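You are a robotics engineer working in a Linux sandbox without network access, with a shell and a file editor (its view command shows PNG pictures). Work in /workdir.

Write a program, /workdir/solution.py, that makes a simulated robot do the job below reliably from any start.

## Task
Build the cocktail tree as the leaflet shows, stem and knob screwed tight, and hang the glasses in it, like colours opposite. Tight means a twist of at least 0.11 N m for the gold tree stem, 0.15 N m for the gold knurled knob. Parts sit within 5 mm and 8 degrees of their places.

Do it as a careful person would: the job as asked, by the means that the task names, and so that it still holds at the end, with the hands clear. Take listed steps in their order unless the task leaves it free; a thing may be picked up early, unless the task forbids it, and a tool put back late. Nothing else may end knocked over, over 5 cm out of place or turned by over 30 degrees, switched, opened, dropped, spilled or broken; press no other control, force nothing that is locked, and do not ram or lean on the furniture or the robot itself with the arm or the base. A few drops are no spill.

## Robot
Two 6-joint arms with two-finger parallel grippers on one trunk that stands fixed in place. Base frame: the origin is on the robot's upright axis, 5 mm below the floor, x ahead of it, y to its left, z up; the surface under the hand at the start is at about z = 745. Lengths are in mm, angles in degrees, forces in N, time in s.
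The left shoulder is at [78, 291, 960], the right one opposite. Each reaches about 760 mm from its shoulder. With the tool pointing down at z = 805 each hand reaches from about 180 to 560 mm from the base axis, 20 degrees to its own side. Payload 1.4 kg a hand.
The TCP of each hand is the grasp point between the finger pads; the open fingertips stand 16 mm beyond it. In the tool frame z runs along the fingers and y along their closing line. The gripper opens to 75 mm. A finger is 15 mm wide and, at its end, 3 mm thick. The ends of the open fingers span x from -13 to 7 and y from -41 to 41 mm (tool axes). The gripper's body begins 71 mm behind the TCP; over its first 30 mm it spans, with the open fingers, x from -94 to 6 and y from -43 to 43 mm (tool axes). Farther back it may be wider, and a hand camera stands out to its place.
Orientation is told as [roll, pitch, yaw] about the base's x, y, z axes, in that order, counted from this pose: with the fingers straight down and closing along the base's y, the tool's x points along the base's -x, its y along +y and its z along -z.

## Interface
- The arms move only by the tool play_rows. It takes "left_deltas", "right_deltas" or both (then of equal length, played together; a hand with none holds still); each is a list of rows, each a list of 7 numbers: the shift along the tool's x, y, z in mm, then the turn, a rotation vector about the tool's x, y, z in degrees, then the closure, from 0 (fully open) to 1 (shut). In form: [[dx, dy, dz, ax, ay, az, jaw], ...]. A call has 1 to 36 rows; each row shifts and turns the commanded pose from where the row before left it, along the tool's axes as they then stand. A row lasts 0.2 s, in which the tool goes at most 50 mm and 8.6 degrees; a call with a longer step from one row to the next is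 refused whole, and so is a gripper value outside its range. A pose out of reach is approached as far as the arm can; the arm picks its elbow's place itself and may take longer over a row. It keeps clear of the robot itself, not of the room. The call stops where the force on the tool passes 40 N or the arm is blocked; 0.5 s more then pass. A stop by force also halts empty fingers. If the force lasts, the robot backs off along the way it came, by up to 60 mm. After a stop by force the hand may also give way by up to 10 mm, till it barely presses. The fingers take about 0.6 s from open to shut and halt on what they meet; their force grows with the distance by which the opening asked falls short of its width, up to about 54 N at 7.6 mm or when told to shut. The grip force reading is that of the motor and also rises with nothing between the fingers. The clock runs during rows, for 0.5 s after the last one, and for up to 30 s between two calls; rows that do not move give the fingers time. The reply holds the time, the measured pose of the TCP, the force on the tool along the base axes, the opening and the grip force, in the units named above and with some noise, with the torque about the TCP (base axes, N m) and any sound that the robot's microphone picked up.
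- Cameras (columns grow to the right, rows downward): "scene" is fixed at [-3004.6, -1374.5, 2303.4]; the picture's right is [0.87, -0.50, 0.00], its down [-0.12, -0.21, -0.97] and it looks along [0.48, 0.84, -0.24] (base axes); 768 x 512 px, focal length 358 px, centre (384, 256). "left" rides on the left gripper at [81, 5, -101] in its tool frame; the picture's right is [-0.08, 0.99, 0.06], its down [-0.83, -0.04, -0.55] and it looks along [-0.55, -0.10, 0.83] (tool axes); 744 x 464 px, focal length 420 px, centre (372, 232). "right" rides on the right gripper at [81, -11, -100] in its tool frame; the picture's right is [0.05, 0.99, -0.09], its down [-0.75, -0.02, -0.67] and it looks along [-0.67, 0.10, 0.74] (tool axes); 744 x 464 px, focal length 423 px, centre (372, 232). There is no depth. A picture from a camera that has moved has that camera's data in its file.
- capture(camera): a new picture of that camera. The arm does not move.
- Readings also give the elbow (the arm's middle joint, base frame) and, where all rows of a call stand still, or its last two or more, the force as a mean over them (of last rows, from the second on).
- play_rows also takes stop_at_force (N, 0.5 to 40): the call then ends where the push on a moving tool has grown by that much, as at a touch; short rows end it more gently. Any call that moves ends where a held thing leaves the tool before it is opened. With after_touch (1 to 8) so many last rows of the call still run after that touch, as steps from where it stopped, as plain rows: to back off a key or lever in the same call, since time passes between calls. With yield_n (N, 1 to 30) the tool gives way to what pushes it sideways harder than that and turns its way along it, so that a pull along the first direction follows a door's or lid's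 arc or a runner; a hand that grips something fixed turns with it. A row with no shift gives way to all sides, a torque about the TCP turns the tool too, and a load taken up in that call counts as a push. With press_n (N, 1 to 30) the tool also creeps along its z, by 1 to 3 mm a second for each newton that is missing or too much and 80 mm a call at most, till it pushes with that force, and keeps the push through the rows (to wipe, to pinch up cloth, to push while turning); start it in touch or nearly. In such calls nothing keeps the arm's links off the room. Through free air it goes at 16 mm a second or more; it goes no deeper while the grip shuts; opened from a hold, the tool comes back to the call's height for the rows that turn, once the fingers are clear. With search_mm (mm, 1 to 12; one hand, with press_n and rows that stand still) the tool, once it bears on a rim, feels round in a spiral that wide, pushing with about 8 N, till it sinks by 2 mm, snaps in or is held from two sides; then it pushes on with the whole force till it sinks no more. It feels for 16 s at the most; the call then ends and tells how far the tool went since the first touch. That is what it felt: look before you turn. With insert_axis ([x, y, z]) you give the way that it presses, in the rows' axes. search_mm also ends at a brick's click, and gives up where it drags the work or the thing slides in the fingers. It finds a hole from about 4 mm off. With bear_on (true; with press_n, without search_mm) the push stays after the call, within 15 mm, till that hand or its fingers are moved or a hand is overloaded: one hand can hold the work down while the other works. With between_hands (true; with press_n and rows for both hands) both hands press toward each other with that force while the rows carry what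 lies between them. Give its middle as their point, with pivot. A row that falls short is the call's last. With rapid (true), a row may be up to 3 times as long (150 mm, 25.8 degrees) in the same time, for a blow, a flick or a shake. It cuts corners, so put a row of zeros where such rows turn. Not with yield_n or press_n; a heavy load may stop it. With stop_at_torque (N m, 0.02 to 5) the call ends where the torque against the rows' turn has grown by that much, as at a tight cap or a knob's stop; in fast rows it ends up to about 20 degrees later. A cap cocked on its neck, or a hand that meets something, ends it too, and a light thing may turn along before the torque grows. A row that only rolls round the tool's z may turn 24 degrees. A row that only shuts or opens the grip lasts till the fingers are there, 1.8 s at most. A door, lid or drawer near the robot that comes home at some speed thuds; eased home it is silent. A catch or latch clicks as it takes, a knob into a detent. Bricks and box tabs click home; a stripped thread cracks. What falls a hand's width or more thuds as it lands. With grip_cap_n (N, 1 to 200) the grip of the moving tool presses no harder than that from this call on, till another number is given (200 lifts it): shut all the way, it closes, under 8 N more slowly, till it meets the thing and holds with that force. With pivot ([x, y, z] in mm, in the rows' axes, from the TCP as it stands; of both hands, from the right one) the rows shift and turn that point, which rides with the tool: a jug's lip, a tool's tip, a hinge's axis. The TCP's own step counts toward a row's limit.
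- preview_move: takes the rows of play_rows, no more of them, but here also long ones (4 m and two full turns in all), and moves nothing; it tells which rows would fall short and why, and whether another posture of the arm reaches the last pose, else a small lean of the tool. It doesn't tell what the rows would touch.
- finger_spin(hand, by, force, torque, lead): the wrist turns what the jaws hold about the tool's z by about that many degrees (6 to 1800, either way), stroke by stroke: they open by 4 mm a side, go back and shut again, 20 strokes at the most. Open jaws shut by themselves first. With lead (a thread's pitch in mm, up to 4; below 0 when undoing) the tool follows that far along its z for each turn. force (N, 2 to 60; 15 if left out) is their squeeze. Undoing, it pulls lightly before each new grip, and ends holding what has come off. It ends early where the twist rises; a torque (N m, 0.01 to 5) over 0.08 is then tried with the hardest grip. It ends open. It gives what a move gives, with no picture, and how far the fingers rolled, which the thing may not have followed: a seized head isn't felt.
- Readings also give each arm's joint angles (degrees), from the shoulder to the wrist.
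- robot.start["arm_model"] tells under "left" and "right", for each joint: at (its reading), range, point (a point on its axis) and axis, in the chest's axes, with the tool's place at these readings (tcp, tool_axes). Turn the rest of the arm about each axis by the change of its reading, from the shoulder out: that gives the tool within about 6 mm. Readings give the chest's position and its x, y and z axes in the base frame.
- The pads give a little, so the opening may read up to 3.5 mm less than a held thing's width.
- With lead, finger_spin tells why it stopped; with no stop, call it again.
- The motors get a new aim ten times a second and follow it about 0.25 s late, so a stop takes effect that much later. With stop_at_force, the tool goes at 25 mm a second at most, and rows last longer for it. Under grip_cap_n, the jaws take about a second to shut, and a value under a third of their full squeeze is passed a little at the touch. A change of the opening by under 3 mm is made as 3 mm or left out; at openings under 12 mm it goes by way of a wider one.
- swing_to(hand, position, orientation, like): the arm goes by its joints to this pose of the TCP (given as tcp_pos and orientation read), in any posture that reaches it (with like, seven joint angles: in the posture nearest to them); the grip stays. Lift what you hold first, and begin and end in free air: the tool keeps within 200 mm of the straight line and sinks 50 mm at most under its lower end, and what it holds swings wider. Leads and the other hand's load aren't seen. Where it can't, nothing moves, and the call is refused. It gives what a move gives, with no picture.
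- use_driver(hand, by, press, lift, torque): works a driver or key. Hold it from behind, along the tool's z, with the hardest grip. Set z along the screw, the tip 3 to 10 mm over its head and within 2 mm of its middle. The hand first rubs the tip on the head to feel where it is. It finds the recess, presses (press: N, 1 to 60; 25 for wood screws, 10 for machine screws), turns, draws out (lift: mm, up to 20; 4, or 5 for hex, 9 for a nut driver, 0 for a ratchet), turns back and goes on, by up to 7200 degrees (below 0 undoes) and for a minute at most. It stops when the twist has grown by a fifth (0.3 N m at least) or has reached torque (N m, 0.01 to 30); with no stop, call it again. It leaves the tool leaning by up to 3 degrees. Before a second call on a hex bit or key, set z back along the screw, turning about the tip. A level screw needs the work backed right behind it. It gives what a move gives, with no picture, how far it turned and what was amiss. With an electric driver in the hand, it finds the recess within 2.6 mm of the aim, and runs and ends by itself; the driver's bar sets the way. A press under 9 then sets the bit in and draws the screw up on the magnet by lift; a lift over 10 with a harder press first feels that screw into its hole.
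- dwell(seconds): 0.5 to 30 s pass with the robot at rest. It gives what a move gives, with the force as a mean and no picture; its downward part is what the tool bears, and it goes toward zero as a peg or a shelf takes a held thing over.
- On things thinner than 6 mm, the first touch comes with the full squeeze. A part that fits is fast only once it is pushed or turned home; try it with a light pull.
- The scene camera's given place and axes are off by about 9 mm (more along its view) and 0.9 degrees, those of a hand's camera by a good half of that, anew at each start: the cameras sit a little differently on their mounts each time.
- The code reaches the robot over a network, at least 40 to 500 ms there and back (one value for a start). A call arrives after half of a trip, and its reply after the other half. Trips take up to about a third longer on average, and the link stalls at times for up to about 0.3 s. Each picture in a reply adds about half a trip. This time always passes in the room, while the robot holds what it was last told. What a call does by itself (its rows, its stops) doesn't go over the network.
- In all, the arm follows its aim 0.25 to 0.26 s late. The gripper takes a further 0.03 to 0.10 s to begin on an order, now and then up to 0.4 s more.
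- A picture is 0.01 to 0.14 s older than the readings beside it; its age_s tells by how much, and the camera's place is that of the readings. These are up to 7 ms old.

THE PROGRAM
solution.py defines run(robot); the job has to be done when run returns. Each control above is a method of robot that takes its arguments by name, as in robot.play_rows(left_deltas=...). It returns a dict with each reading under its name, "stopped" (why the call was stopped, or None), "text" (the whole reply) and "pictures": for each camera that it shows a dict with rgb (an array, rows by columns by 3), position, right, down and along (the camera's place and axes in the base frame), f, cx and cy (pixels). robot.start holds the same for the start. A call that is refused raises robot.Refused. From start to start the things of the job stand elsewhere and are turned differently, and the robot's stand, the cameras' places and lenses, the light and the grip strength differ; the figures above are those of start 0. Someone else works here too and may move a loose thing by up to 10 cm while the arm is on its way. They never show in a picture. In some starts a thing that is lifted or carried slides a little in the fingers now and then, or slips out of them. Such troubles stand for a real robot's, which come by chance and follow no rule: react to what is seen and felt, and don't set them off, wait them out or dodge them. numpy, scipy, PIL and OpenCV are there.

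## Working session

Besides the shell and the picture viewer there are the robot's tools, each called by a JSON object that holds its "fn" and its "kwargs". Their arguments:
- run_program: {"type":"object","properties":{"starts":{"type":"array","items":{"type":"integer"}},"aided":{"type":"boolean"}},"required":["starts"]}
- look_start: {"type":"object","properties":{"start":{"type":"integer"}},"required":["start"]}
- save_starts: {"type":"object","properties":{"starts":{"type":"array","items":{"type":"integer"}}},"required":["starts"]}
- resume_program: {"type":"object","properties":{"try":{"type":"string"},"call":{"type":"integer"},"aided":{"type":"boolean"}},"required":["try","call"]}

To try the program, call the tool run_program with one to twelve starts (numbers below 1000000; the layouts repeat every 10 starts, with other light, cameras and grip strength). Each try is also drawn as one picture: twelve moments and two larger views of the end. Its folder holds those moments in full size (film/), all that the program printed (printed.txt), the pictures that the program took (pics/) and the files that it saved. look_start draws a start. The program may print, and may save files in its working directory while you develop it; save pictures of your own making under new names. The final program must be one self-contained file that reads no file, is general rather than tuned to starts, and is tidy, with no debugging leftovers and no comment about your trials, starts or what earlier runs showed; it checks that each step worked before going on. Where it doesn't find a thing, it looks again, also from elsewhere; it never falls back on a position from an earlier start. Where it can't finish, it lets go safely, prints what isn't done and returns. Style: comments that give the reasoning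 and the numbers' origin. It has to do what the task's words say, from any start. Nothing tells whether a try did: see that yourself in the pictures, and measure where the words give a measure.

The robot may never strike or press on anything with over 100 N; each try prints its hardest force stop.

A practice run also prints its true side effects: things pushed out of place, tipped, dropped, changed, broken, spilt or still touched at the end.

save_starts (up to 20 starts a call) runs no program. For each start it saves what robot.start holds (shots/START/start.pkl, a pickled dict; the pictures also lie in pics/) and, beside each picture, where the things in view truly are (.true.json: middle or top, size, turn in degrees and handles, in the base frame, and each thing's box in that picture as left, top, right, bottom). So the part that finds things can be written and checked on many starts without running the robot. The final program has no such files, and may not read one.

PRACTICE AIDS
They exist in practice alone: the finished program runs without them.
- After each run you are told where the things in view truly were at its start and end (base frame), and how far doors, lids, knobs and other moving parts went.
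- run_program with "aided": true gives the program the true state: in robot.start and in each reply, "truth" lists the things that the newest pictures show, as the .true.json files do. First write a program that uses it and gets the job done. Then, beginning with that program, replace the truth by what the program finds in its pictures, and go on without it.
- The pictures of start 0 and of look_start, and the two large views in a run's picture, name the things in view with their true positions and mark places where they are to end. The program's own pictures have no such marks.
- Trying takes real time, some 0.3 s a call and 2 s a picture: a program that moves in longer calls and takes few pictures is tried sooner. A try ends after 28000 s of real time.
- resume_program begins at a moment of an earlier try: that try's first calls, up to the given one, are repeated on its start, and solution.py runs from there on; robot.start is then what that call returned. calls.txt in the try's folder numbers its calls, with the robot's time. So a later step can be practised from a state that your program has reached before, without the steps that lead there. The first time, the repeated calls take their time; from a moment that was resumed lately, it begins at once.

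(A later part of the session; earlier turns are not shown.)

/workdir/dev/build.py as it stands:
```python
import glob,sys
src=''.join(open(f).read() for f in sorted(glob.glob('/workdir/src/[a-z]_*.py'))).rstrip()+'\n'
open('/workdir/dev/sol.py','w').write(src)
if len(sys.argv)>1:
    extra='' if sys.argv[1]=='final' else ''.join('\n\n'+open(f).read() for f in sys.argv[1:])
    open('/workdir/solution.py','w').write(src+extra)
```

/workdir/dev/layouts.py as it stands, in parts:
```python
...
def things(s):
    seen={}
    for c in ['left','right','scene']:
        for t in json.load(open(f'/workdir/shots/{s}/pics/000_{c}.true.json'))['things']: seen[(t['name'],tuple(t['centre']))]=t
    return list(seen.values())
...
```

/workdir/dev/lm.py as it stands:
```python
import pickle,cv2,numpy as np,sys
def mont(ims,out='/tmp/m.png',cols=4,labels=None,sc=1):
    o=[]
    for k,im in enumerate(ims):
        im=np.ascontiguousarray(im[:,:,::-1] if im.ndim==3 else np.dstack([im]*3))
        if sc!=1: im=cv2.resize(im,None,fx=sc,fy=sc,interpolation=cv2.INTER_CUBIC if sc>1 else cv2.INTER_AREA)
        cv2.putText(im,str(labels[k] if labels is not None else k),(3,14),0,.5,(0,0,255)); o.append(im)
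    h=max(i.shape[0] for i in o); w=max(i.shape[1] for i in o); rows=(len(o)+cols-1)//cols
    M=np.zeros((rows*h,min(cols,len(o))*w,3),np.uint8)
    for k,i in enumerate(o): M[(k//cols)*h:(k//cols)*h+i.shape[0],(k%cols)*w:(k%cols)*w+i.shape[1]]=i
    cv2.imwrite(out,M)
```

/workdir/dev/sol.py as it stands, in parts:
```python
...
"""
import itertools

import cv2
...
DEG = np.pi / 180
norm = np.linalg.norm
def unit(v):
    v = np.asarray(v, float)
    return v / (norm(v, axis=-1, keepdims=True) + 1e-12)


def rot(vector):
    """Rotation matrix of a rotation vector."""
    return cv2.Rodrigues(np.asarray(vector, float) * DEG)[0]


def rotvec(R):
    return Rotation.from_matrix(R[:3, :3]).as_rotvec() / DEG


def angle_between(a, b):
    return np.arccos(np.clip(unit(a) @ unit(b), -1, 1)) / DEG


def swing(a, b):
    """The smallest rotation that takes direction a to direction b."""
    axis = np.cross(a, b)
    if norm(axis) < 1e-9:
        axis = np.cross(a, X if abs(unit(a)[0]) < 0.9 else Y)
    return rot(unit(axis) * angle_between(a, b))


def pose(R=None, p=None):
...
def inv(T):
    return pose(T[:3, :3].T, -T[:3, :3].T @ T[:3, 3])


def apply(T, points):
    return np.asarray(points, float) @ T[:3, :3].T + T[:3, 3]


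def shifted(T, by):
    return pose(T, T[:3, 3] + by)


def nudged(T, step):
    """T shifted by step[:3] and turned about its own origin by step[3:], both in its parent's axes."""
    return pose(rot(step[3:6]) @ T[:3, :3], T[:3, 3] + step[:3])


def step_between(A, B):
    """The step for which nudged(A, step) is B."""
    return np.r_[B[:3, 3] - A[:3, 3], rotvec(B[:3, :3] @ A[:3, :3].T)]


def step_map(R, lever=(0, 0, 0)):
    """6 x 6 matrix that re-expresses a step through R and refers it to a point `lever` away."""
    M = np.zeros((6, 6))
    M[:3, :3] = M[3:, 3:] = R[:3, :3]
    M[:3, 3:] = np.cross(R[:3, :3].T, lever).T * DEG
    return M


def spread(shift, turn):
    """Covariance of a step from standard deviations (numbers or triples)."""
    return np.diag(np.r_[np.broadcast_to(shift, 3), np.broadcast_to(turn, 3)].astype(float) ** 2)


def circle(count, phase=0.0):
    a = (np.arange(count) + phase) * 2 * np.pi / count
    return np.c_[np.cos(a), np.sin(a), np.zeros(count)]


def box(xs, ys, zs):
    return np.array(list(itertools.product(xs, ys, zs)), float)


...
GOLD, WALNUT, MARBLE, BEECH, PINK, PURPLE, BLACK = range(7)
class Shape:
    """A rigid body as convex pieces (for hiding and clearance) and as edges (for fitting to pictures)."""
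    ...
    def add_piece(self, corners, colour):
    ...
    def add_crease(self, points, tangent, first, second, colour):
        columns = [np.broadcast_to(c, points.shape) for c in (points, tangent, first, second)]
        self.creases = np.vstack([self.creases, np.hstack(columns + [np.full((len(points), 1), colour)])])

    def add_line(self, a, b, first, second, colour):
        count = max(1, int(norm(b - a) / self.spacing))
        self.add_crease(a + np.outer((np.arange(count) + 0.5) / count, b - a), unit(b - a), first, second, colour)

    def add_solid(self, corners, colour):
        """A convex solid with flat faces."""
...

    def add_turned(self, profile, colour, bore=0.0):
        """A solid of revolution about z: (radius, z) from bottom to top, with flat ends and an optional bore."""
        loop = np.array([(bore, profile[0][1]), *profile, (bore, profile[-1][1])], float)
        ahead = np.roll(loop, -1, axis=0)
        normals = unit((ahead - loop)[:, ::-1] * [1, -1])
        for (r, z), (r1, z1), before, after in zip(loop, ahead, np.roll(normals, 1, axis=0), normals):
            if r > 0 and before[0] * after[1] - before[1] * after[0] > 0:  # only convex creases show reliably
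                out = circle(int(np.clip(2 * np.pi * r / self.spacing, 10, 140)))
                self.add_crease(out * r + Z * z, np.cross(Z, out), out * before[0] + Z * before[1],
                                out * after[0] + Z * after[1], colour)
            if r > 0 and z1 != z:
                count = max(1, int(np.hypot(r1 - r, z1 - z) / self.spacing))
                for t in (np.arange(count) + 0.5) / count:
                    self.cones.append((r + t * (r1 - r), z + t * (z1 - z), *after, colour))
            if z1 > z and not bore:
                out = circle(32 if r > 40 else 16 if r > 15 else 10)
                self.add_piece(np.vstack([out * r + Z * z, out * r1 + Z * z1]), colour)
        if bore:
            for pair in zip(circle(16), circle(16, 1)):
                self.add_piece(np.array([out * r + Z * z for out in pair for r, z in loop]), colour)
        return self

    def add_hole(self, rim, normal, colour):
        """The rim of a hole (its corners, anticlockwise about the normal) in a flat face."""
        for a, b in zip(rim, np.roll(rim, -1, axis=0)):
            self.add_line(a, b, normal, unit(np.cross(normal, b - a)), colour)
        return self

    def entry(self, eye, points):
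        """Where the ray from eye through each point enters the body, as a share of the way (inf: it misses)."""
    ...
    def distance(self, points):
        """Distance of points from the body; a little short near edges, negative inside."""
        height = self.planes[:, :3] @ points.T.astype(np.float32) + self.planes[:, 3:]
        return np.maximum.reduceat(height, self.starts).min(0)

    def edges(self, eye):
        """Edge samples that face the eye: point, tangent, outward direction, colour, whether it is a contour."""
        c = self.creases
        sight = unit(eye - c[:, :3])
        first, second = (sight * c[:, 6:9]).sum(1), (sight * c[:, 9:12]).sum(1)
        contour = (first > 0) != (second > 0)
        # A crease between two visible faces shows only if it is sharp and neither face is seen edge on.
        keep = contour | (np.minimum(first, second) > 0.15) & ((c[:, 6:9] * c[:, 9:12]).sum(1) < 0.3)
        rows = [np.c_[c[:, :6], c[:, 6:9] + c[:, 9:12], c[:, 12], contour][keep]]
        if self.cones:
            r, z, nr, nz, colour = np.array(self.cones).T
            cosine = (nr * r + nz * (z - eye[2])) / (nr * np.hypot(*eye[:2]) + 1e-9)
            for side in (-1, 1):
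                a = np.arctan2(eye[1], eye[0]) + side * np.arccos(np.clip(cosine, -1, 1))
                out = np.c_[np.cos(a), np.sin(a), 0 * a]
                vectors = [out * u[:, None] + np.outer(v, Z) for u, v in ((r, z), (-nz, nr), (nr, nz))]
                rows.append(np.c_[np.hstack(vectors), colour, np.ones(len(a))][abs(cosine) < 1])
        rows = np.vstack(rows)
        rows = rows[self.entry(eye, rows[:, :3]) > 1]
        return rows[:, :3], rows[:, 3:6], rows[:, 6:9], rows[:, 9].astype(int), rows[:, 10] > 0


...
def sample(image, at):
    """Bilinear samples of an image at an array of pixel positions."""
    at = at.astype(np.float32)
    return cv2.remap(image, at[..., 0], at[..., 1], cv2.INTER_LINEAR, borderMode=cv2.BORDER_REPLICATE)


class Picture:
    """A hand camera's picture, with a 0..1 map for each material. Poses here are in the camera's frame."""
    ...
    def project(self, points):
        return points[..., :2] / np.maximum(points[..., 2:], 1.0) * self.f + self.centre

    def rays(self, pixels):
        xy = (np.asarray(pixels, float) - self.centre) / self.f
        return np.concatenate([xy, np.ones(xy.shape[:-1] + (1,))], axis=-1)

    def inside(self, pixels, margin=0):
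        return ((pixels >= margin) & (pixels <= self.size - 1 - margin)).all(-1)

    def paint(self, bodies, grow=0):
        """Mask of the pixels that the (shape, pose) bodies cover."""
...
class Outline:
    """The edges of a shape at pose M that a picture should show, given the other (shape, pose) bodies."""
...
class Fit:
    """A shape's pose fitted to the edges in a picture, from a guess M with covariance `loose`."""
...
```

```bash
cd /workdir/src && cat > c_parts.py <<'EOF'
# ======================================================================================================
# The parts. Their measures come from outlines fitted to close pictures taken from several sides.
# Each part's origin is the middle of the face that it sits on in the finished tree, with z up.
# ======================================================================================================

BOSS_TOP, FOOT_STUD_TOP = 28.0, 41.0
COLLAR_TOP, STEM_LENGTH = 121.0, 156.0
HUB_HEIGHT, SOCKET_RADIUS = 26.0, 17.5
PEG_LENGTH, RING_MIDDLE = 20.0, np.array([82.5, 0.0, 14.0])
GLASS_SINKS = 26.0  # the glass's shoulder meets the ring this far above its base


class Kind:
    """A sort of thing: its shape, how many there are, and the (rotation, height) in which it rests on a plane."""

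    def __init__(self, name, shape, count, rests, period=360):
        self.name, self.shape, self.count, self.rests, self.period = name, shape, count, rests, period
        self.colour = shape.colours[0]
        self.cell = 2.0 if shape.radius < 35 else 2.5 if shape.radius < 85 else 6.0
        low, high = shape.points.min(0), shape.points.max(0)
        grid = box(*[np.arange(a + self.cell / 2, b, self.cell) for a, b in zip(low, high)])
        depth = -shape.distance(grid)
        self.bulk = grid[(depth > 0) & (depth < 1.6 * self.cell)]  # enough points to draw its silhouette


def make_kinds():
    upright, lying = (np.eye(3), 0.0), rot(90 * Y)
    foot = Shape(2.5, True).add_turned([(90, 0), (90, 22.5), (88.6, 24)], MARBLE)
    foot.add_turned([(21.8, 24), (21.8, BOSS_TOP)], GOLD)
    foot.add_piece(np.vstack([circle(8) * 4 + Z * z for z in (BOSS_TOP, FOOT_STUD_TOP)]), GOLD)
    stem = Shape(2.0, True).add_turned([(20, 0), (20, 3.6), (11.1, 15.8), (11.1, 109), (18, 117), (18, COLLAR_TOP),
                                        (5, COLLAR_TOP), (5, 144.2), (2.8, 144.2), (2.8, STEM_LENGTH)], GOLD)
    knob = Shape(1.2, True).add_turned([(10.7, 0), (10.7, 3.7), (7.8, 8.1), (7.8, 14), (11.1, 18.1), (11.1, 36.1),
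                                        (6.5, 43), (1.7, 45)], GOLD)
    hub = Shape(2.0).add_solid(box((-28, 28), (-28, 28), (0, HUB_HEIGHT)), WALNUT)
    for z, up in ((HUB_HEIGHT, 1), (0, -1)):
        hub.add_hole(circle(16)[::up] * 5.7 + Z * z, Z * up, WALNUT)
        for out in circle(4):
            hub.add_hole(circle(4, 0.5)[::up] * 5.4 * 2 ** 0.5 + out * SOCKET_RADIUS + Z * z, Z * up, WALNUT)
    branch = Shape(2.0).add_turned([(26.6, 6), (26.6, 14)], GOLD, bore=21.4, at=RING_MIDDLE * X)
    branch.add_solid(box((-5, 58), (-5.5, 5.5), (0, 14)), GOLD)
    branch.add_solid(box((-5, 5), (-4.7, 4.7), (0.5 - PEG_LENGTH, 1)), GOLD)
    rest = Shape(5.0).add_solid(box((-125, 125), (-37, 37), (0, 24)), BEECH)
    # A branch rests on peg and ring (tilted by 14), level in the rest, on either side, on its back, or leaning.
    branch_rests = [(rot(14 * Y), 20.6), (np.eye(3), 23.0), (rot(180 * X), 14.0)]
    for side in (-1, 1):
        branch_rests += [(rot(-14.5 * Y) @ rot(90 * side * X), 6.6), (rot(-10 * Y) @ rot(40 * side * X), 17.0)]
    kinds = [Kind("foot", foot, 1, [upright]), Kind("branch rest", rest, 1, [upright], 180),
             Kind("hub", hub, 1, [upright, (lying, 28.0)], 90),
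             Kind("stem", stem, 1, [upright, (rot(91 * Y), 20.0)]), Kind("branch", branch, 4, branch_rests),
             Kind("knob", knob, 1, [upright, (lying, 11.1)])]
    for name, colour in (("pink glass", PINK), ("purple glass", PURPLE)):
        glass = Shape(2.5, True).add_turned([(16.3, 0), (20.3, 25.5), (28, 30), (28, 74)], colour)
        glass.add_hole(circle(48) * 25.8 + Z * 74, Z, colour)
        kinds.append(Kind(name, glass, 2, [upright, (lying, 28.0)]))
    return kinds


KINDS = FOOT, REST, HUB, STEM, BRANCH, KNOB, PINK_GLASS, PURPLE_GLASS = make_kinds()
GLASSES = PINK_GLASS, PURPLE_GLASS

# A finger is a blade: (z, x of its back edge, thickness of its front edge) in the tool frame, from pictures.
FINGER = [(16, -6, 2.2), (0, -19.9, 5.1), (-12.3, -28.5, 7.2), (-28, -43, 13.7), (-40, -61, 18.7), (-56, -100, 24)]
FINGER_FRONT = 6.2


@functools.lru_cache(maxsize=64)
def hand_shape(opening):
    hand = Shape(1.5)
    for side in (-1, 1):
        cuts = [np.array([[FINGER_FRONT, 0, z], [FINGER_FRONT, thick, z], [back, min(thick, 3), z], [back, 0, z]])
                for z, back, thick in FINGER]
        cuts = [(cut + Y * (opening / 2 + 0.4)) * [1, side, 1] for cut in cuts]
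        for a, b in zip(cuts, cuts[1:]):
            hand.add_piece(np.vstack([a, b]), BLACK)
            if b[0, 2] >= -40:
                hand.add_line(a[1], b[1], X, side * unit(np.cross(b[1] - a[1], a[2] - a[1])), BLACK)
            if b[0, 2] >= -28:
                hand.add_line(a[3], b[3], -side * Y, unit(np.cross(Y, b[3] - a[3])), BLACK)
        hand.add_line(cuts[0][0], cuts[0][3], -side * Y, Z, BLACK)
    half = max(43.0, opening / 2 + 24)
    return hand.add_piece(box((-100, 7), (-half, half), (-88, -55)), BLACK)


EOF
python3 - <<'EOF'
p='b_shape.py'; s=open(p).read()
s=s.replace('def add_turned(self, profile, colour, bore=0.0):','def add_turned(self, profile, colour, bore=0.0, at=(0.0, 0.0, 0.0)):')
s=s.replace('''        loop = np.array([(bore''','''        self.axis = at = np.array(at)
        loop = np.array([(bore''')
s=s.replace("self.add_crease(out * r + Z * z, np","self.add_crease(at + out * r + Z * z, np")
s=s.replace("self.add_piece(np.vstack([out * r + Z * z, out * r1","self.add_piece(at + np.vstack([out * r + Z * z, out * r1")
s=s.replace("self.add_piece(np.array([out * r","self.add_piece(at + np.array([out * r")
s=s.replace("""            cosine = (nr * r + nz * (z - eye[2])) / (nr * np.hypot(*eye[:2]) + 1e-9)""","""            ex, ey, ez = eye - self.axis
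            cosine = (nr * r + nz * (z - ez)) / (nr * np.hypot(ex, ey) + 1e-9)""")
s=s.replace("np.arctan2(eye[1], eye[0])","np.arctan2(ey, ex)")
s=s.replace("""                rows.append(np.c_[np.hstack(vectors)""","""                vectors[0] += self.axis
                rows.append(np.c_[np.hstack(vectors)""")
open(p,'w').write(s)
p='a_base.py'; s=open(p).read()
s=s.replace("import itertools\n","import functools\nimport itertools\n")
open(p,'w').write(s)
EOF
cat > e_arm.py <<'EOF'
# ======================================================================================================
# The arms: kinematics, and a model of how the true pose differs from the one that is read
# ======================================================================================================

# Link measures and joint ranges as in robot.start["arm_model"], without its fixed third joint.
SHOULDER_OUT, UPPER_ARM, FOREARM, FOREARM_BEND, WRIST, TOOL_LENGTH, TOOL_ASIDE = 20, 264, 252.24, 13.76, 74, 166.6, 44
JOINT_LOW, JOINT_HIGH = np.array([-148, -88, 2, -88, 2, -118.0]), np.array([173, 118, 175, 88, 178, 118.0])
USUAL_JOINTS = np.array([15, 25, 85, 60, 90, 0.0])
DOWN = np.diag([-1.0, 1.0, -1.0])  # the tool's axes at orientation [0, 0, 0]

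# Standard deviations of the error model: shift and tilt of the arm's base, then for each joint its offset, its
# sag under gravity (per N m), and its error growing with the angle and with its square (per 100 degrees).
ERROR_SPREAD = np.r_[7, 7, 7, 1, 1, 1.5, 1.5, 1.5, 2, 2, 2, 0, 0.15, 0.2, 0.8, 0.8, 0, [1.2] * 6, [0.5] * 6]

LINK = {name: Shape().add_piece(box(*spans), BLACK) for name, spans in {
    "upper arm": ((-45, 45), (-45, 45), (-40, 300)), "forearm": ((-75, 45), (-45, 45), (-40, 290)),
    "wrist": ((-95, 32), (-32, 32), (-70, 32)), "motor": ((-100, -12), (-32, 32), (-200, -85)),
    "camera": ((-20, 112), (-26, 26), (-135, -90))}.items()}


def frame(z, x):
    """Axes with the given z, and x as near to the given direction as can be."""
    z = unit(z)
    y = unit(np.cross(z, x))
    return np.stack([np.cross(y, z), y, np.broadcast_to(z, y.shape)], axis=-1)


def poses(R, p):
    T = np.zeros(np.broadcast_shapes(np.shape(R)[:-2], np.shape(p)[:-1]) + (4, 4))
    T[..., :3, :3], T[..., :3, 3], T[..., 3, 3] = R, p, 1
    return T


class Posture:
    """Forward kinematics for one set of joint angles or a stack of them."""

    def __init__(self, arm, joints):
        q = np.moveaxis(np.asarray(joints) * DEG, -1, 0)[..., None]
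        out = np.cos(q[0]) * X - arm.side * np.sin(q[0]) * Y
        across = np.cross(Z, out)

        def pitched(a):
            return np.sin(a) * out + np.cos(a) * Z

        self.shoulder = arm.base + SHOULDER_OUT * out
        self.elbow = self.shoulder + UPPER_ARM * pitched(q[1])
        self.wrist = self.elbow + FOREARM * pitched(q[1] + q[2] - FOREARM_BEND * DEG)
        self.ahead, self.under = pitched(q[1] + q[2] + q[3]), pitched(q[1] + q[2] + q[3] + np.pi / 2)
        self.knuckle = self.wrist + WRIST * self.ahead
        z = np.sin(q[4]) * self.ahead - arm.side * np.cos(q[4]) * across
        x = np.cos(q[5]) * self.under - arm.side * np.sin(q[5]) * np.cross(z, self.under)
        self.tool = poses(frame(z, x), self.knuckle + TOOL_LENGTH * z + TOOL_ASIDE * x)
        self.pivots = [arm.base, self.shoulder, self.elbow, self.wrist, self.knuckle, self.knuckle]
        self.axes = [-arm.side * Z, across, across, across, -arm.side * self.under, -arm.side * z]

    def gravity(self):
        """Rough torque (N m) of the links' weight on each joint; the sag that goes with it is estimated."""
        weights = [(14, (self.shoulder + self.elbow) / 2), (10, (self.elbow + self.wrist) / 2), (5, self.wrist),
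                   (10, self.knuckle + 55 * self.tool[..., :3, 2])]
        return np.stack([sum((np.cross(at - pivot, -Z * newton / 1000) * axis).sum(-1) for newton, at in weights[k:])
                         for k, pivot, axis in zip((0, 0, 1, 2, 3, 3), self.pivots, self.axes)], axis=-1)


class Arm:
    """One arm. `read` and `aim` are tool poses as the robot counts them; true_pose() corrects such a pose."""

    def __init__(self, name, start):
        self.name, self.side = name, 1 if name == "left" else -1
        self.base = np.array(start["chest position"]) + [60, 300 * self.side, 0]
        self.errors, self.wobble = np.zeros(len(ERROR_SPREAD)), np.zeros(6)
        self.note(start)
        self.aim, self.jaw = self.read, 1 - min(self.opening, 75) / 75
        self.lens = {key: start["pictures"][name][key] for key in ("f", "cx", "cy")}
        model = start["arm_model"][name]
        exact = pose(Rotation.from_matrix(np.array(model["tool_axes"]).T).as_matrix(), self.read[:3, 3])
        self.told_mount = inv(exact) @ camera_pose(start["pictures"][name])
        self.pictured_at, self.whites, self.held = self.joints(self.read), [], None

    def note(self, reply):
        turn = Rotation.from_euler("xyz", reply[self.name + "_orientation"], degrees=True).as_matrix()
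        self.read = pose(turn @ DOWN, reply[self.name + "_tcp_pos"])
        self.opening, self.force = reply[self.name + "_width"], np.array(reply[self.name + "_contact_force"])

    def joints(self, T):
        """Inverse kinematics, elbow up, for one tool pose or a stack; NaN where it is out of reach."""
        x, z = T[..., :3, 0], T[..., :3, 2]
        knuckle = T[..., :3, 3] - TOOL_LENGTH * z - TOOL_ASIDE * x - self.base
        out = unit(knuckle * [1, 1, 0])
        pitch = (np.arctan2((z * out).sum(-1), z[..., 2]) + 0.5) % (2 * np.pi) - 0.5
        under = np.cos(pitch)[..., None] * out - np.sin(pitch)[..., None] * Z
        r = (knuckle * out).sum(-1) - SHOULDER_OUT - WRIST * np.sin(pitch)
        h = knuckle[..., 2] - WRIST * np.cos(pitch)
        cosine = (r * r + h * h - UPPER_ARM ** 2 - FOREARM ** 2) / (2 * UPPER_ARM * FOREARM)
        bend = np.arccos(np.where(abs(cosine) <= 1.002, np.clip(cosine, -1, 1), np.nan))
        lift = np.arctan2(r, h) - np.arctan2(FOREARM * np.sin(bend), UPPER_ARM + FOREARM * np.cos(bend))
        bend = bend + FOREARM_BEND * DEG
        aside = np.arcsin(np.clip((z * np.cross(Z, out)).sum(-1), -1, 1))
        roll = np.arctan2((np.cross(under, x) * z).sum(-1), (under * x).sum(-1))
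        return np.stack([-self.side * np.arctan2(out[..., 1], out[..., 0]), lift, bend, pitch - lift - bend,
                         np.pi / 2 + self.side * aside, -self.side * roll], axis=-1) / DEG

    def error_terms(self, q):
        away = (q - USUAL_JOINTS) / 100
        return np.stack([np.ones_like(q), Posture(self, q).gravity(), away, away ** 2], axis=-2)

    def joint_errors(self, q):
        return (self.error_terms(q) * self.errors[5:].reshape(4, 6)).sum(-2)

    def base_error(self):
        return pose(rot([*self.errors[3:5], 0]), self.base + self.errors[:3]) @ pose(p=-self.base)

    def true_pose(self, read):
        q = self.joints(read)
        return nudged(self.base_error() @ Posture(self, q + self.joint_errors(q)).tool, self.wobble)

    def joints_for(self, T):
        """The joint readings at which the tool truly is at T (one pose or a stack)."""
        T = poses(rot(-self.wobble[3:]) @ T[..., :3, :3], T[..., :3, 3] - self.wobble[:3])
        true = self.joints(inv(self.base_error()) @ T)
        return true - self.joint_errors(true - self.errors[5:11])

    def locate(self, size):
        """The true tool pose and its derivative by the estimator's state."""
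        q = self.joints(self.read)
        posture, T = Posture(self, q + self.joint_errors(q)), self.true_pose(self.read)
        by_joint = np.array([np.r_[np.cross(axis, posture.tool[:3, 3] - pivot) * DEG, axis]
                             for pivot, axis in zip(posture.pivots, posture.axes)]).T
        J = np.zeros((6, size))
        J[:, self.slots] = np.hstack([step_map(np.eye(3), T[:3, 3] - self.base)[:, :5],
                                      *(by_joint * term for term in self.error_terms(q)), np.eye(6)])
        return T, J

    def correct(self, step):
        self.errors, self.wobble = self.errors + step[:-6], self.wobble + step[-6:]

    @property
    def T(self):
        return self.true_pose(self.read)

    def bodies(self):
        """The arm as (shape, pose) bodies, to tell what it hides from the other camera."""
        p, T = Posture(self, self.joints(self.read)), self.T
        ahead = [np.cross(p.axes[1], b - a) for a, b in ((p.shoulder, p.elbow), (p.elbow, p.wrist))]
        return [(hand_shape(round(self.opening)), T), (LINK["motor"], T), (LINK["camera"], T),
                (LINK["wrist"], pose(frame(p.ahead, p.under), p.knuckle)),
                (LINK["upper arm"], pose(frame(p.elbow - p.shoulder, ahead[0]), p.shoulder)),
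                (LINK["forearm"], pose(frame(p.wrist - p.elbow, ahead[1]), p.elbow))]


def camera_pose(data):
    axes = np.array([data["right"], data["down"], data["along"]]).T
    return pose(Rotation.from_matrix(axes).as_matrix(), data["position"])


EOF
cat > f_world.py <<'EOF'
# ======================================================================================================
# The world: one Kalman filter over both arms' errors, the cameras' mounts and the things' poses
# ======================================================================================================

PLATE = Shape().add_piece(box((-80, 152), (-440, 440), (800, 885)), BLACK)  # carries the arms; from pictures
MAP_CELL, MAP_X, MAP_Y = 10, np.arange(0, 1200, 10), np.arange(-1200, 1200, 10)


class Thing:
    """Something with an estimated pose `local` in its parent: the table, a hand or another thing."""

    def __init__(self, kind, parent, local):
        self.kind, self.parent, self.local = kind, parent, local
        self.seen_from, self.seen_in, self.misses, self.fit = [], -1, 0, None

    @property
    def T(self):
        return self.local if self.parent is None else self.parent.T @ self.local

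    @property
    def middle(self):
        return apply(self.T, self.kind.shape.middle)

    @property
    def confirmed(self):
        """Seen at one place from two sides, which a figure on the leaflet would not be."""
        return len(self.seen_from) > 1 and norm(np.ptp(self.seen_from, axis=0)) > 60

    def locate(self, size):
        above, J = (np.eye(4), np.zeros((6, size))) if self.parent is None else self.parent.locate(size)
        T = above @ self.local
        J = step_map(np.eye(3), T[:3, 3] - above[:3, 3]) @ J
        J[:, self.slots] += step_map(above)
        return T, J

    def correct(self, step):
        self.local = nudged(self.local, step)


class World:
    def __init__(self, arms):
        self.arms, self.nodes, self.things, self.P, self.pictures = arms, [], [], np.zeros((0, 0)), 0
        self.table = self.enter(Thing(None, None, pose(p=(0, 0, 742))), spread((0, 0, 10), 0))
        for arm in arms:
            self.enter(arm, np.diag(np.r_[ERROR_SPREAD, [0.5] * 3, [0.15] * 3] ** 2))
            arm.camera = self.enter(Thing(None, arm, arm.told_mount), spread(5, 0.35))
        self.white, self.not_white = np.zeros((2, len(MAP_X), len(MAP_Y)))

    # ---- the filter

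    def enter(self, node, covariance):
        node.slots = len(self.P) + np.arange(len(covariance))
        self.P = np.pad(self.P, (0, len(covariance)))
        self.nodes.append(node)
        self.loosen(node, covariance)
        return node

    def loosen(self, node, covariance):
        self.P[np.ix_(node.slots, node.slots)] += covariance

    def attach(self, thing, parent, local, covariance):
        """Gives a thing a new parent and pose, and forgets what was known of the old one."""
        thing.parent, thing.local, thing.misses = parent, local, 0
        self.P[thing.slots], self.P[:, thing.slots] = 0, 0
        self.loosen(thing, covariance)

    def forget(self, thing):
        self.P = np.delete(np.delete(self.P, thing.slots, 0), thing.slots, 1)
        self.things.remove(thing)
        self.nodes.remove(thing)
        for node in self.nodes:
            node.slots = node.slots - 6 * (node.slots > thing.slots[0])

    def update(self, H, miss, noise, gate=np.inf):
        """Kalman update for `miss + H @ step = 0`; refused if the miss is too unlikely."""
        S = H @ self.P @ H.T + noise
        if miss @ np.linalg.solve(S, miss) > gate:
            return False
        gain = np.linalg.solve(S, H @ self.P).T
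        self.P -= gain @ S @ gain.T
        self.P = (self.P + self.P.T) / 2
        for node in self.nodes:
            node.correct(-gain[node.slots] @ miss)
        return True

    def relative(self, viewer, node):
        """A node's pose in another's frame, and its derivative by the state."""
        (C, by_viewer), (T, J) = viewer.locate(len(self.P)), node.locate(len(self.P))
        return inv(C) @ T, step_map(C[:3, :3].T) @ (J - step_map(np.eye(3), T[:3, 3] - C[:3, 3]) @ by_viewer)

    def absorb(self, camera, node, shape, fit, gate=np.inf):
        M, J = self.relative(camera, node)
        step = step_between(fit.M, M)
        if shape.is_round:  # a turn about its own axis does not show
            step[3:] = rotvec(swing(fit.M[:3, 2], M[:3, 2]))
            J[3:] -= np.outer(M[:3, 2], M[:3, 2] @ J[3:])
        strength, axes = np.linalg.eigh(fit.information)
        root, axes = np.sqrt(strength[strength > 1e-4]), axes[:, strength > 1e-4].T
        A = axes * root[:, None]
        # The shapes are only so exact, least of all the glasses with their refracted outlines.
        inexact = (3.0 if shape.colours[0] in (PINK, PURPLE) else 1.0) ** 2 * spread(0.12, 0.2)
        inexact[:3, :3] += np.outer(M[:3, 3], M[:3, 3]) * inexact[0, 0] / 30 ** 2
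        return self.update(A @ J, A @ step - axes @ fit.gradient / root, np.eye(len(A)) + A @ inexact @ A.T, gate)

    def settle(self, thing):
        """Tells the filter that a loose thing lies flat on the table, if it seems to."""
        for R, height in thing.kind.rests[:1 if thing.kind is BRANCH else None]:
            up = thing.local[:3, :3] @ R[2]
            if thing.kind.shape.is_round and abs(R[2, 2]) < 0.5:
                axis = thing.local[:3, 2]
                rows, miss = [np.r_[0, 0, 0, unit(np.cross(axis, Z))]], [(axis[2] - R[2, 2]) / DEG]
            else:
                rows, miss = [*np.eye(6)[3:5]], [*rotvec(swing(Z, up))[:2]]
            H = np.zeros((len(rows) + 1, len(self.P)))
            H[:, thing.slots] = [np.eye(6)[2], *rows]
            if self.update(H, np.r_[thing.local[2, 3] - height, miss], np.diag([0.3] + [0.2] * len(rows)) ** 2, 14):
                return True
        return False

    # ---- what is known

    @property
    def height(self):
        return self.table.local[2, 3]

    def loose(self, *kinds):
        return [t for t in self.things if t.parent is self.table and t.confirmed and (not kinds or t.kind in kinds)]

    def table_margin(self, points):
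        """How far inside the white table top the points lie."""
        top = cv2.morphologyEx((self.white > self.not_white).astype(np.uint8), cv2.MORPH_OPEN, np.ones((3, 3)))
        count, labels, stats, _ = cv2.connectedComponentsWithStats(top)
        if count < 2:
            return np.zeros(len(points))
        cells = np.argwhere(labels == 1 + stats[1:, cv2.CC_STAT_AREA].argmax())
        edges = ConvexHull(np.c_[MAP_X[cells[:, 0]], MAP_Y[cells[:, 1]]]).equations
        return -(np.asarray(points)[:, :2] @ edges[:, :2].T + edges[:, 2]).max(1)

    # ---- taking in a picture

    def see(self, arm, data):
        self.pictures += 1
        arm.read = camera_pose(data) @ inv(arm.told_mount)  # the same reading, with more digits
        # What the error model leaves over (about 0.5 mm and 0.15 degrees) is remembered only for nearby postures.
        q = arm.joints(arm.read)
        memory, wobble = np.exp(-0.05 - norm(q - arm.pictured_at) / 50), arm.slots[-6:]
        arm.wobble, arm.pictured_at = arm.wobble * memory, q
        self.P[wobble] *= memory
        self.P[:, wobble] *= memory
        self.P[np.ix_(wobble, wobble)] += (1 - memory ** 2) * spread(0.6, 0.15)
        view = View(self, arm, Picture(data, arm.whites))
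        view.fit_fingers()
        order = sorted(self.things, key=lambda t: (t is not arm.held, not t.confirmed, KINDS.index(t.kind)))
        # A thing that does not fit at first gets a second chance once the others have pinned the camera down.
        for thing in [t for t in order if view.track(t, False) is False]:
            if view.track(thing, True) is False:
                thing.misses += 1
        view.map_table()
        view.discover()
        for thing in list(self.things):
            if thing.parent is self.table and thing.kind is not FOOT and thing.misses > (2 if thing.confirmed else 0):
                self.forget(thing)
        return view


class View:
    """The work on one picture."""

    def __init__(self, world, arm, picture):
        self.world, self.arm, self.picture, self.camera = world, arm, picture, arm.camera
        self.hand = hand_shape(round(arm.opening, 1))
        self.robot = [(PLATE, np.eye(4))] + [b for a in world.arms if a is not arm for b in a.bodies()]

    def bodies(self, things):
        back = inv(self.camera.T)
        return [(self.hand, inv(self.camera.local))] + [(shape, back @ T) for shape, T in self.robot + [
            (t.kind.shape, t.T) for t in things]]

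    def others(self, thing=None):
        return self.bodies([t for t in self.world.things if t is not thing and (t.misses == 0 or t.parent is not self.world.table)])

    def fit_fingers(self):
        """The fingers in the picture tell where the camera really sits on the hand."""
        if self.arm.held is None and len(self.camera.seen_from) < 8:
            M, J = self.world.relative(self.camera, self.arm)
            reaches = (5, 3, 2) if self.camera.seen_from else (45, 25, 12, 6, 3, 2)
            fit = Fit(self.picture, self.hand, M, J @ self.world.P @ J.T + spread(0.5, 0.1), reaches=reaches)
            if fit.support > 0.6 and self.world.absorb(self.camera, self.arm, self.hand, fit, 40):
                self.camera.seen_from.append(self.camera.T[:3, 3])

    def convincing(self, kind, fit, least):
        """Whether enough of a fitted outline is there, and filled with the right material."""
        if fit.support < least or fit.count < 14:
            return False
        outline = fit.outline
        pixels = (outline.pixels - 2.5 * outline.normal)[outline.outer & (outline.colour == kind.colour)]
        return len(pixels) < 10 or sample(self.picture.maps[kind.colour], pixels[None]).mean() > 0.3

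    def track(self, thing, may_have_moved):
        """Looks for a known thing where it should be. True: found. False: missing. None: out of sight."""
        world, picture, kind = self.world, self.picture, thing.kind
        M, J = world.relative(self.camera, thing)
        middle, radius = apply(M, kind.shape.middle), kind.shape.radius
        if middle[2] < 30 or norm(middle) > 900 or not picture.inside(picture.project(middle), -picture.f * radius / middle[2]):
            return None
        others = self.others(thing)
        outline = Outline(picture, kind.shape, M, others)
        showing = outline.outer.sum() / outline.whole
        if outline.outer.sum() < 20 or showing < 0.15:
            return None
        known = J @ world.P @ J.T
        at_middle = step_map(np.eye(3), middle - M[:3, 3])
        sideways = np.cross(unit(middle), np.eye(3)) @ at_middle[:3]
        blur = np.sqrt(np.trace(sideways @ known @ sideways.T)) * picture.f / middle[2]  # in pixels
        from_middle = np.linalg.inv(at_middle)
        slack = from_middle @ (spread(8, 10) if may_have_moved else spread(1, 1.5)) @ from_middle.T
        begins = [M]
        if blur > 5 or may_have_moved:
            begins.append(self.slide(kind, M, others, 3 * blur + 25 * may_have_moved * picture.f / middle[2]))
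        reaches = (20, 12, 8, 5, 3, 2) if may_have_moved else (10, 6, 4, 3, 2)
        fit = max((Fit(picture, kind.shape, M, 4 * known + slack, others, reaches, b) for b in begins),
                  key=lambda f: f.count * f.support)
        found = self.convincing(kind, fit, 0.55 if may_have_moved or blur > 5 else 0.42)
        found &= fit.share > (0.25 if blur > 5 else 0.08)
        if found and not world.absorb(self.camera, thing, kind.shape, fit, 30):
            found = may_have_moved and fit.share > 0.25 and thing.confirmed and self.follow(thing, fit)
        if not found:
            return False if showing > 0.45 and norm(middle) < 650 or thing.parent is not world.table else None
        self.sighted(thing, fit)
        return True

    def follow(self, thing, fit):
        """Takes in the fit of a thing that has moved: by a slide over the table if that explains it."""
        world = self.world
        moves = [spread(8, 10)]
        if thing.parent is world.table:
            moves = [spread((15, 15, 0), (0, 0, 15))] + moves * (thing.kind is not FOOT)
        for move in moves:
            world.loosen(thing, move)
            if world.absorb(self.camera, thing, thing.kind.shape, fit, 30):
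                return True
            world.loosen(thing, -move)
        return False

    def sighted(self, thing, fit):
        thing.seen_from.append(self.camera.T[:3, 3])
        thing.seen_in, thing.misses, thing.fit = self.world.pictures, 0, fit

    def evidence(self, colour, hidden):
        """+1 where the material shows, -1 where it does not, 0 where nothing can be said."""
        evidence = 2 * self.picture.maps[colour] - 1
        if colour == GOLD:  # gold can glare white
            evidence[(self.picture.bright > 250) & (evidence < -0.4)] = -0.4
        return evidence * (1 - hidden)

    def match(self, kind, stack, evidence, around, reach):
        """Slides the silhouette of each pose in a stack over the evidence; returns the scores and shifted poses."""
        picture = self.picture
        middles = stack[:, :3, :3] @ kind.shape.middle + stack[:, :3, 3]
        cell = max(1.0, kind.cell * picture.f / middles[0, 2])
        points = kind.bulk @ stack[:, :3, :3].transpose(0, 2, 1) + stack[:, None, :3, 3]
        cells = np.rint((picture.project(points) - picture.project(middles)[:, None]) / cell).astype(int)
        half, steps = min(int(abs(cells).max()), 90), int(reach / cell) + 1
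        corner = around - cell * (half + steps)
        patch = cv2.warpAffine(evidence, np.c_[np.eye(2) * cell, corner], (2 * (half + steps) + 1,) * 2,
                               flags=cv2.INTER_LINEAR | cv2.WARP_INVERSE_MAP)
        up = self.camera.T[2, :3]
        scores, moved = [], []
        for M, middle, at in zip(stack, middles, np.clip(cells, -half, half) + half):
            template = np.zeros((2 * half + 1,) * 2, np.float32)
            template[at[:, 1], at[:, 0]] = 1
            _, score, _, where = cv2.minMaxLoc(cv2.matchTemplate(patch, template, cv2.TM_CCORR))
            ray = picture.rays(around + (np.array(where) - steps) * cell)
            steep = max(unit(ray) @ up, unit(middle) @ up) < -0.3  # then keep the height, else the distance
            scores.append(score * cell ** 2)
            moved.append(shifted(M, ray * ((middle @ up) / (ray @ up) if steep else middle[2]) - middle))
        return np.array(scores), moved

    def slide(self, kind, M, others, reach):
        near = norm(apply(M, kind.shape.middle)) + 10
        hidden = self.picture.paint([(shape, N) for shape, N in others if shape.colours[0] in (BLACK, kind.colour)
                                     or shape.radius < 80 and norm(apply(N, shape.middle)) < near])
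        around = self.picture.project(apply(M, kind.shape.middle))
        return self.match(kind, M[None], self.evidence(kind.colour, hidden), around, min(reach, 120))[1][0]

    def map_table(self):
        """Counts for each cell of the table's plane how often it looked white and how often not."""
        picture, world = self.picture, self.world
        grid = np.stack([*np.meshgrid(MAP_X, MAP_Y, indexing="ij"), np.full(world.white.shape, world.height)], -1)
        points = apply(inv(self.camera.T), grid)
        pixels = picture.project(points)
        shows = picture.inside(pixels, 2) & (points[..., 2] > 50) & (norm(points, axis=-1) < 2.5 * (
            self.camera.T[2, 3] - world.height)) & (sample(picture.paint(self.others(), 6), pixels) == 0)
        white = (sample(picture.chroma, pixels) < 0.09) & (sample(picture.bright, pixels) > 0.45 * np.percentile(
            picture.bright[::8, ::8], 90))
        world.white += shows & white
        world.not_white += shows & ~white

    def on_plane(self, pixel, height):
        C = self.camera.T
        ray = C[:3, :3] @ self.picture.rays(pixel)
        return C[:3, 3] + ray * (self.world.height + height - C[2, 3]) / min(ray[2], -1e-3)

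    def discover(self):
        """Tries to explain each patch of a part's material that no known thing accounts for."""
        picture = self.picture
        for colour in (MARBLE, BEECH, PINK, PURPLE, WALNUT, GOLD):
            kinds, tried = [k for k in KINDS if k.colour == colour], np.zeros(picture.bright.shape, np.uint8)
            least = {MARBLE: 5000, BEECH: 4000, GOLD: 300}.get(colour, 1100)  # mm2: about a third of a silhouette
            hidden = None
            for _ in range(10):
                if hidden is None:
                    others = self.others()
                    hidden = picture.paint([b for b in others if b[0].colours[0] in (BLACK, colour)
                                            or b[0].radius < 85], 3)
                free = (picture.maps[colour] > 0.5).astype(np.uint8) & ~hidden & ~tried
                free = cv2.morphologyEx(cv2.medianBlur(free, 3), cv2.MORPH_CLOSE, np.ones((5, 5), np.uint8))
                _, labels, stats, centres = cv2.connectedComponentsWithStats(free)
                patches = []
                for label in np.flatnonzero(stats[1:, cv2.CC_STAT_AREA] > 80) + 1:
                    at = self.on_plane(centres[label], 15)
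                    depth = apply(inv(self.camera.T), at)[2]
                    area = stats[label, cv2.CC_STAT_AREA] * (depth / picture.f) ** 2
                    boss = any(t.kind is FOOT and norm((t.T[:3, 3] - self.on_plane(centres[label], BOSS_TOP))[:2]) < 15
                               for t in self.world.things) and colour == GOLD
                    if least < area < 35 * least and depth < 850 and not boss and self.surrounded(labels == label):
                        patches.append((area, label))
                if not patches:
                    break
                label = max(patches)[1]
                kind, fit = self.identify(kinds, stats[label], self.evidence(colour, hidden), others)
                if fit and self.add(kind, fit):
                    hidden = None
                else:
                    tried |= labels == label

    def surrounded(self, patch):
        """Whether a patch has table top beside it, unlike the floor or the things on other furniture."""
        picture = self.picture
        patch = patch[::2, ::2].astype(np.uint8)
        around = cv2.dilate(patch, np.ones((15, 15), np.uint8)) > patch
        table = (picture.chroma < 0.1) & (picture.bright > 85) | (picture.maps[MARBLE] > 0.5)
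        return table[::2, ::2][around].mean() > 0.15

    def identify(self, kinds, stats, evidence, others):
        """Tries every resting pose of the kinds on a patch; returns the kind and fit that explain it best."""
        around, back = stats[:2] + stats[2:4] / 2, inv(self.camera.T)
        best = (0, None, None)
        for kind in kinds:
            stack = []
            for R, height in kind.rests:
                upright = R[2, 2] > 0.99
                period = 1 if upright and kind.shape.is_round else kind.period if upright else 360
                for yaw in range(0, period, 12 if kind.shape.radius > 50 else 18):
                    turned = rot(yaw * Z) @ R
                    middle = turned @ kind.shape.middle
                    stack.append(back @ pose(turned, self.on_plane(around, height + middle[2]) - middle))
            reach = max(stats[2:4].max() / 2, 0.6 * kind.shape.radius * self.picture.f / stack[0][2, 3])
            scores, moved = self.match(kind, np.array(stack), evidence, around, reach)
            for index in np.argsort(-scores)[:8 if kind is BRANCH else 3]:
                if scores[index] < 0.12 * min(stats[cv2.CC_STAT_AREA], 3000):
                    break
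                M = moved[index]
                about = step_map(back, M[:3, 3] - apply(M, kind.shape.middle))
                tilt = 12 if kind is BRANCH else 4
                loose = about @ spread(12, (tilt, tilt, 15)) @ about.T
                fit = Fit(self.picture, kind.shape, M, loose, others, (14, 9, 6, 4, 3, 2))
                if self.convincing(kind, fit, 0.55 if kind in GLASSES else 0.66) and fit.share > 0.38:
                    merit = fit.count * kind.shape.spacing * fit.support ** 2
                    best = max(best, (merit, kind, fit), key=lambda entry: entry[0])
        return best[1:]

    def add(self, kind, fit):
        """Enters a newly found thing; it replaces one of its kind that has gone missing."""
        world = self.world
        local = inv(world.table.T) @ self.camera.T @ fit.M
        same = [t for t in world.things if t.kind is kind]
        gone = [t for t in same if t.parent is world.table and t.seen_in < world.pictures and (t.misses or kind is FOOT)]
        thing = min(gone, key=lambda t: norm(t.local[:3, 3] - local[:3, 3]), default=None)
        if thing is None or thing.confirmed and norm(thing.local[:3, 3] - local[:3, 3]) > 160:
            if kind is FOOT and same:
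                return False
            thing = world.enter(Thing(kind, world.table, local), np.zeros((6, 6)))
            world.things.append(thing)
        world.attach(thing, world.table, local, spread(40, 20))
        world.absorb(self.camera, thing, kind.shape, fit)
        world.settle(thing)
        self.sighted(thing, fit)
        return True


EOF
cd ../dev && python3 build.py && cat > dbg.py <<'EOF'
import cv2, numpy as np
def overlay(S,view,sc=1):
    pic=view.picture; im=pic.rgb.copy(); w=view.world
    if sc!=1: im=cv2.resize(im,None,fx=sc,fy=sc)
    for t in w.things:
        if t.seen_in==w.pictures:
            f=t.fit; o=f.outline; cols=[(0,255,0) if a else (255,0,0) if b else (0,0,255) for a,b in zip(f.agrees,o.outer)]; txt=f'{t.kind.name[:4]} {f.support:.2f}'
        else:
            M=S.inv(view.camera.T)@t.T
            if M[2,3]<30: continue
            o=S.Outline(pic,t.kind.shape,M,view.others(t)); cols=[(0,200,255)]*len(o.pixels); txt=f'{t.kind.name[:4]} m{t.misses}'
        for p,c in zip(o.pixels,cols): cv2.circle(im,tuple(((p+.5)*sc*4-2).astype(int).tolist()),3,c,-1,shift=2)
        if len(o.pixels): cv2.putText(im,txt,tuple(((o.pixels.min(0)+[0,8])*sc).astype(int).tolist()),0,.42,(255,0,255) if t.confirmed else (0,110,255))
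    return im
EOF
cat > replay.py <<'EOF'
import sol as S, sys, pickle, time, glob, numpy as np
from sol import *
from lm import mont
from dbg import overlay
import layouts
np.set_printoptions(precision=1,suppress=True,linewidth=200)
for r in sys.argv[1:]:
    D=pickle.load(open(r+'/log.pkl','rb')); s=int(r.split('start')[1]); t0=time.time()
    arms={h:Arm(h,D['start']) for h in('left','right')}; w=World(list(arms.values())); ims=[]
    for h in arms: ims.append(overlay(S,w.see(arms[h],D['start']['pictures'][h])))
    for l in D['log']:
        for a in arms.values(): a.note(l['r'])
        ims.append(overlay(S,w.see(arms[l['h']],l['pic'])))
    TR=layouts.world(s); P=[];Q=[];out=[];extra=[]
    for t in w.things:
        c=[(norm(p-t.middle[:2]),i) for i,(n,p,*_) in enumerate(TR) if all(k in n for k in t.kind.name.split()) and ('rest' in n)==(t.kind is REST)]
        if min(c)[0]<35: P.append(t.middle[:2]);Q.append(TR[min(c)[1]][1]); out.append((t,min(c)[1]))
        else: extra.append(f'{t.kind.name}{t.middle.round(0)}{"CONF" if t.confirmed else ""}')
    P=np.array(P);Q=np.array(Q);d=P-Q; pc=Q-Q.mean(0); a=(pc[:,0]*d[:,1]-pc[:,1]*d[:,0]).sum()/(pc**2).sum(); e=d-d.mean(0)-a*pc[:,::-1]*[-1,1]
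    print(s,f'{time.time()-t0:.0f}s z{w.height-layouts.foot(s)["foot_top_z"][0]:.1f}',d.mean(0),f'{a/DEG:.1f}',' '.join(f'{t.kind.name[:2]}{len(t.seen_from)}{"" if t.confirmed else "?"}:{norm(x):.1f}'+(f'/T{angle_between(t.T[:3,2],Z)-TR[i][3]:.0f}' if abs(angle_between(t.T[:3,2],Z)-TR[i][3])>2 else '') for (t,i),x in zip(out,e)),'MISSING',[(TR[i][0],TR[i][1].round(0)) for i in range(len(TR)) if i not in [j for _,j in out]],'EXTRA',extra)
    pickle.dump(ims,open(f'/tmp/ims{s}.pkl','wb'))
EOF
export OPENBLAS_NUM_THREADS=1; python3 replay.py ../runs/008_*
```

```text
0 18s z0.3 [0.7 4.6] 0.6 fo11:0.5 br9:1.7 pi6:1.1 hu11:0.7 st11:0.7 br6:2.2 br7:1.8 kn9:1.6 pu9:1.5 pu3:1.3 br1?:2.8 pi5:3.1 MISSING [('gold tree branch', array([537., 348.]))] EXTRA ['branch[568. 389. 766.]CONF', 'knob[902. 438. 756.]', 'branch rest[156. -36. 757.]CONF', 'branch rest[ 164. -189.  757.]CONF', 'knob[1003. -838.  756.]']
1 14s z1.5 [7.7 5.4] 0.4 br11:1.3 pi9:1.0 pu10:1.9 st10:0.2 br9:2.2 br8:2.7 br10:1.3 br11:2.0 fo9:0.7 pi6:2.2 pu2:2.1 hu3:2.0 kn7:2.0 MISSING [] EXTRA ['knob[1149.    3.  752.]']
13 16s z-0.4 [1.5 9.2] 1.6 br11:2.4 pu7:2.8 st11:1.3 br7:4.5 br10:1.8 br10:2.7 kn10:1.6 fo9:0.9 pi9:2.2 pi2:3.1 hu5:2.6 pu4:2.5 MISSING [('gold tree branch', array([304., -59.]))] EXTRA ['hub[1086. -235.  750.]']
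16 12s z3.4 [-5.7  8.9] 0.9 fo10:0.7 br7:1.7 pi11:3.0 pu9:2.3 hu12:2.5 st11:0.8 br4:1.7 kn10:1.9 br7:8.3/T153 pu9:3.2 pi7:2.6 br2:1.5 br5:1.7 br4:1.5 MISSING [] EXTRA ['branch rest[148. 779. 750.]', 'knob[1038. -833.  746.]', 'branch rest[128.  30. 749.]']
2 14s z2.8 [4.8 2. ] 0.3 br9:2.7 pi6:3.7 pu11:1.5 hu9:2.3 st5:3.1 br9:5.1/T152 kn10:1.3 br11:2.8 fo11:1.0 pi8:2.4 pu10:1.9 br3:3.7 br3:2.4 br1?:2.1 MISSING [] EXTRA ['knob[ 841. -708.  748.]', 'hub[377. 212. 750.]CONF']
4 12s z-4.2 [0.8 1.3] -0.5 br4:2.5 br5:3.0 br3:2.9 pi6:2.5 pi8:4.6 pu7:3.8 pu8:3.1 hu9:2.0 st8:1.6 fo8:0.5 br1?:4.3 br1?:4.5 kn10:1.8 MISSING [] EXTRA ['hub[499. 414. 756.]CONF', 'knob[ 1071. -1047.   754.]', 'hub[ 459. -417.  771.]']
5 14s z1.3 [8.6 4. ] 0.1 br8:2.8 br2:3.9 kn4:1.1 br8:2.7 pu9:2.3 pu10:0.8 st9:3.0 fo9:1.0 hu5:2.1 br7:2.5 br2:2.7 pi6:2.2 pi3:3.8 MISSING [] EXTRA ['knob[  938. -1011.   751.]', 'hub[ 558. -454.  768.]CONF', 'stem[ 481. -941.  759.]']
7 14s z0.3 [  6.2 -12. ] -1.0 pu11:2.0 hu13:0.8 br6:2.7 br10:0.6 br7:0.7 pu9:1.6 st8:2.9 br2:6.1/T3 kn8:0.9 fo6:0.9 pi3:1.6 br6:2.3 pi4:2.9 MISSING [] EXTRA ['knob[727.  37. 755.]']
8 19s z1.9 [ 4.  -1.9] -0.2 fo12:0.3 br9:2.6 pi7:2.1 pu10:1.6 br4:3.7 br9:2.3 br8:2.6 st8:4.5 kn7:1.9 pi9:3.5 pu8:2.1 hu7:2.3 br8:2.7 MISSING [] EXTRA ['hub[399. 467. 747.]CONF', 'knob[1193.  374.  745.]', 'knob[1107. -898.  745.]', 'branch[869.  87. 715.]']
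9 26s z2.1 [ 6.5 -5.4] -0.9 br11:2.0 pu9:1.5 st11:2.0 fo9:0.8 pi8:2.7 pi8:2.9 pu11:1.9 hu10:1.8 br11:1.2 br8:2.5 kn8:1.3 br5:4.3 br2?:2.9 MISSING [] EXTRA ['knob[816. -22. 756.]', 'branch[ 834. -159.  730.]', 'knob[1309.   64.  744.]', 'knob[1077. -862.  744.]', 'branch rest[ 683. -514.  738.]', 'branch[488. 435. 750.]', 'knob[1242.  123.  744.]']
```

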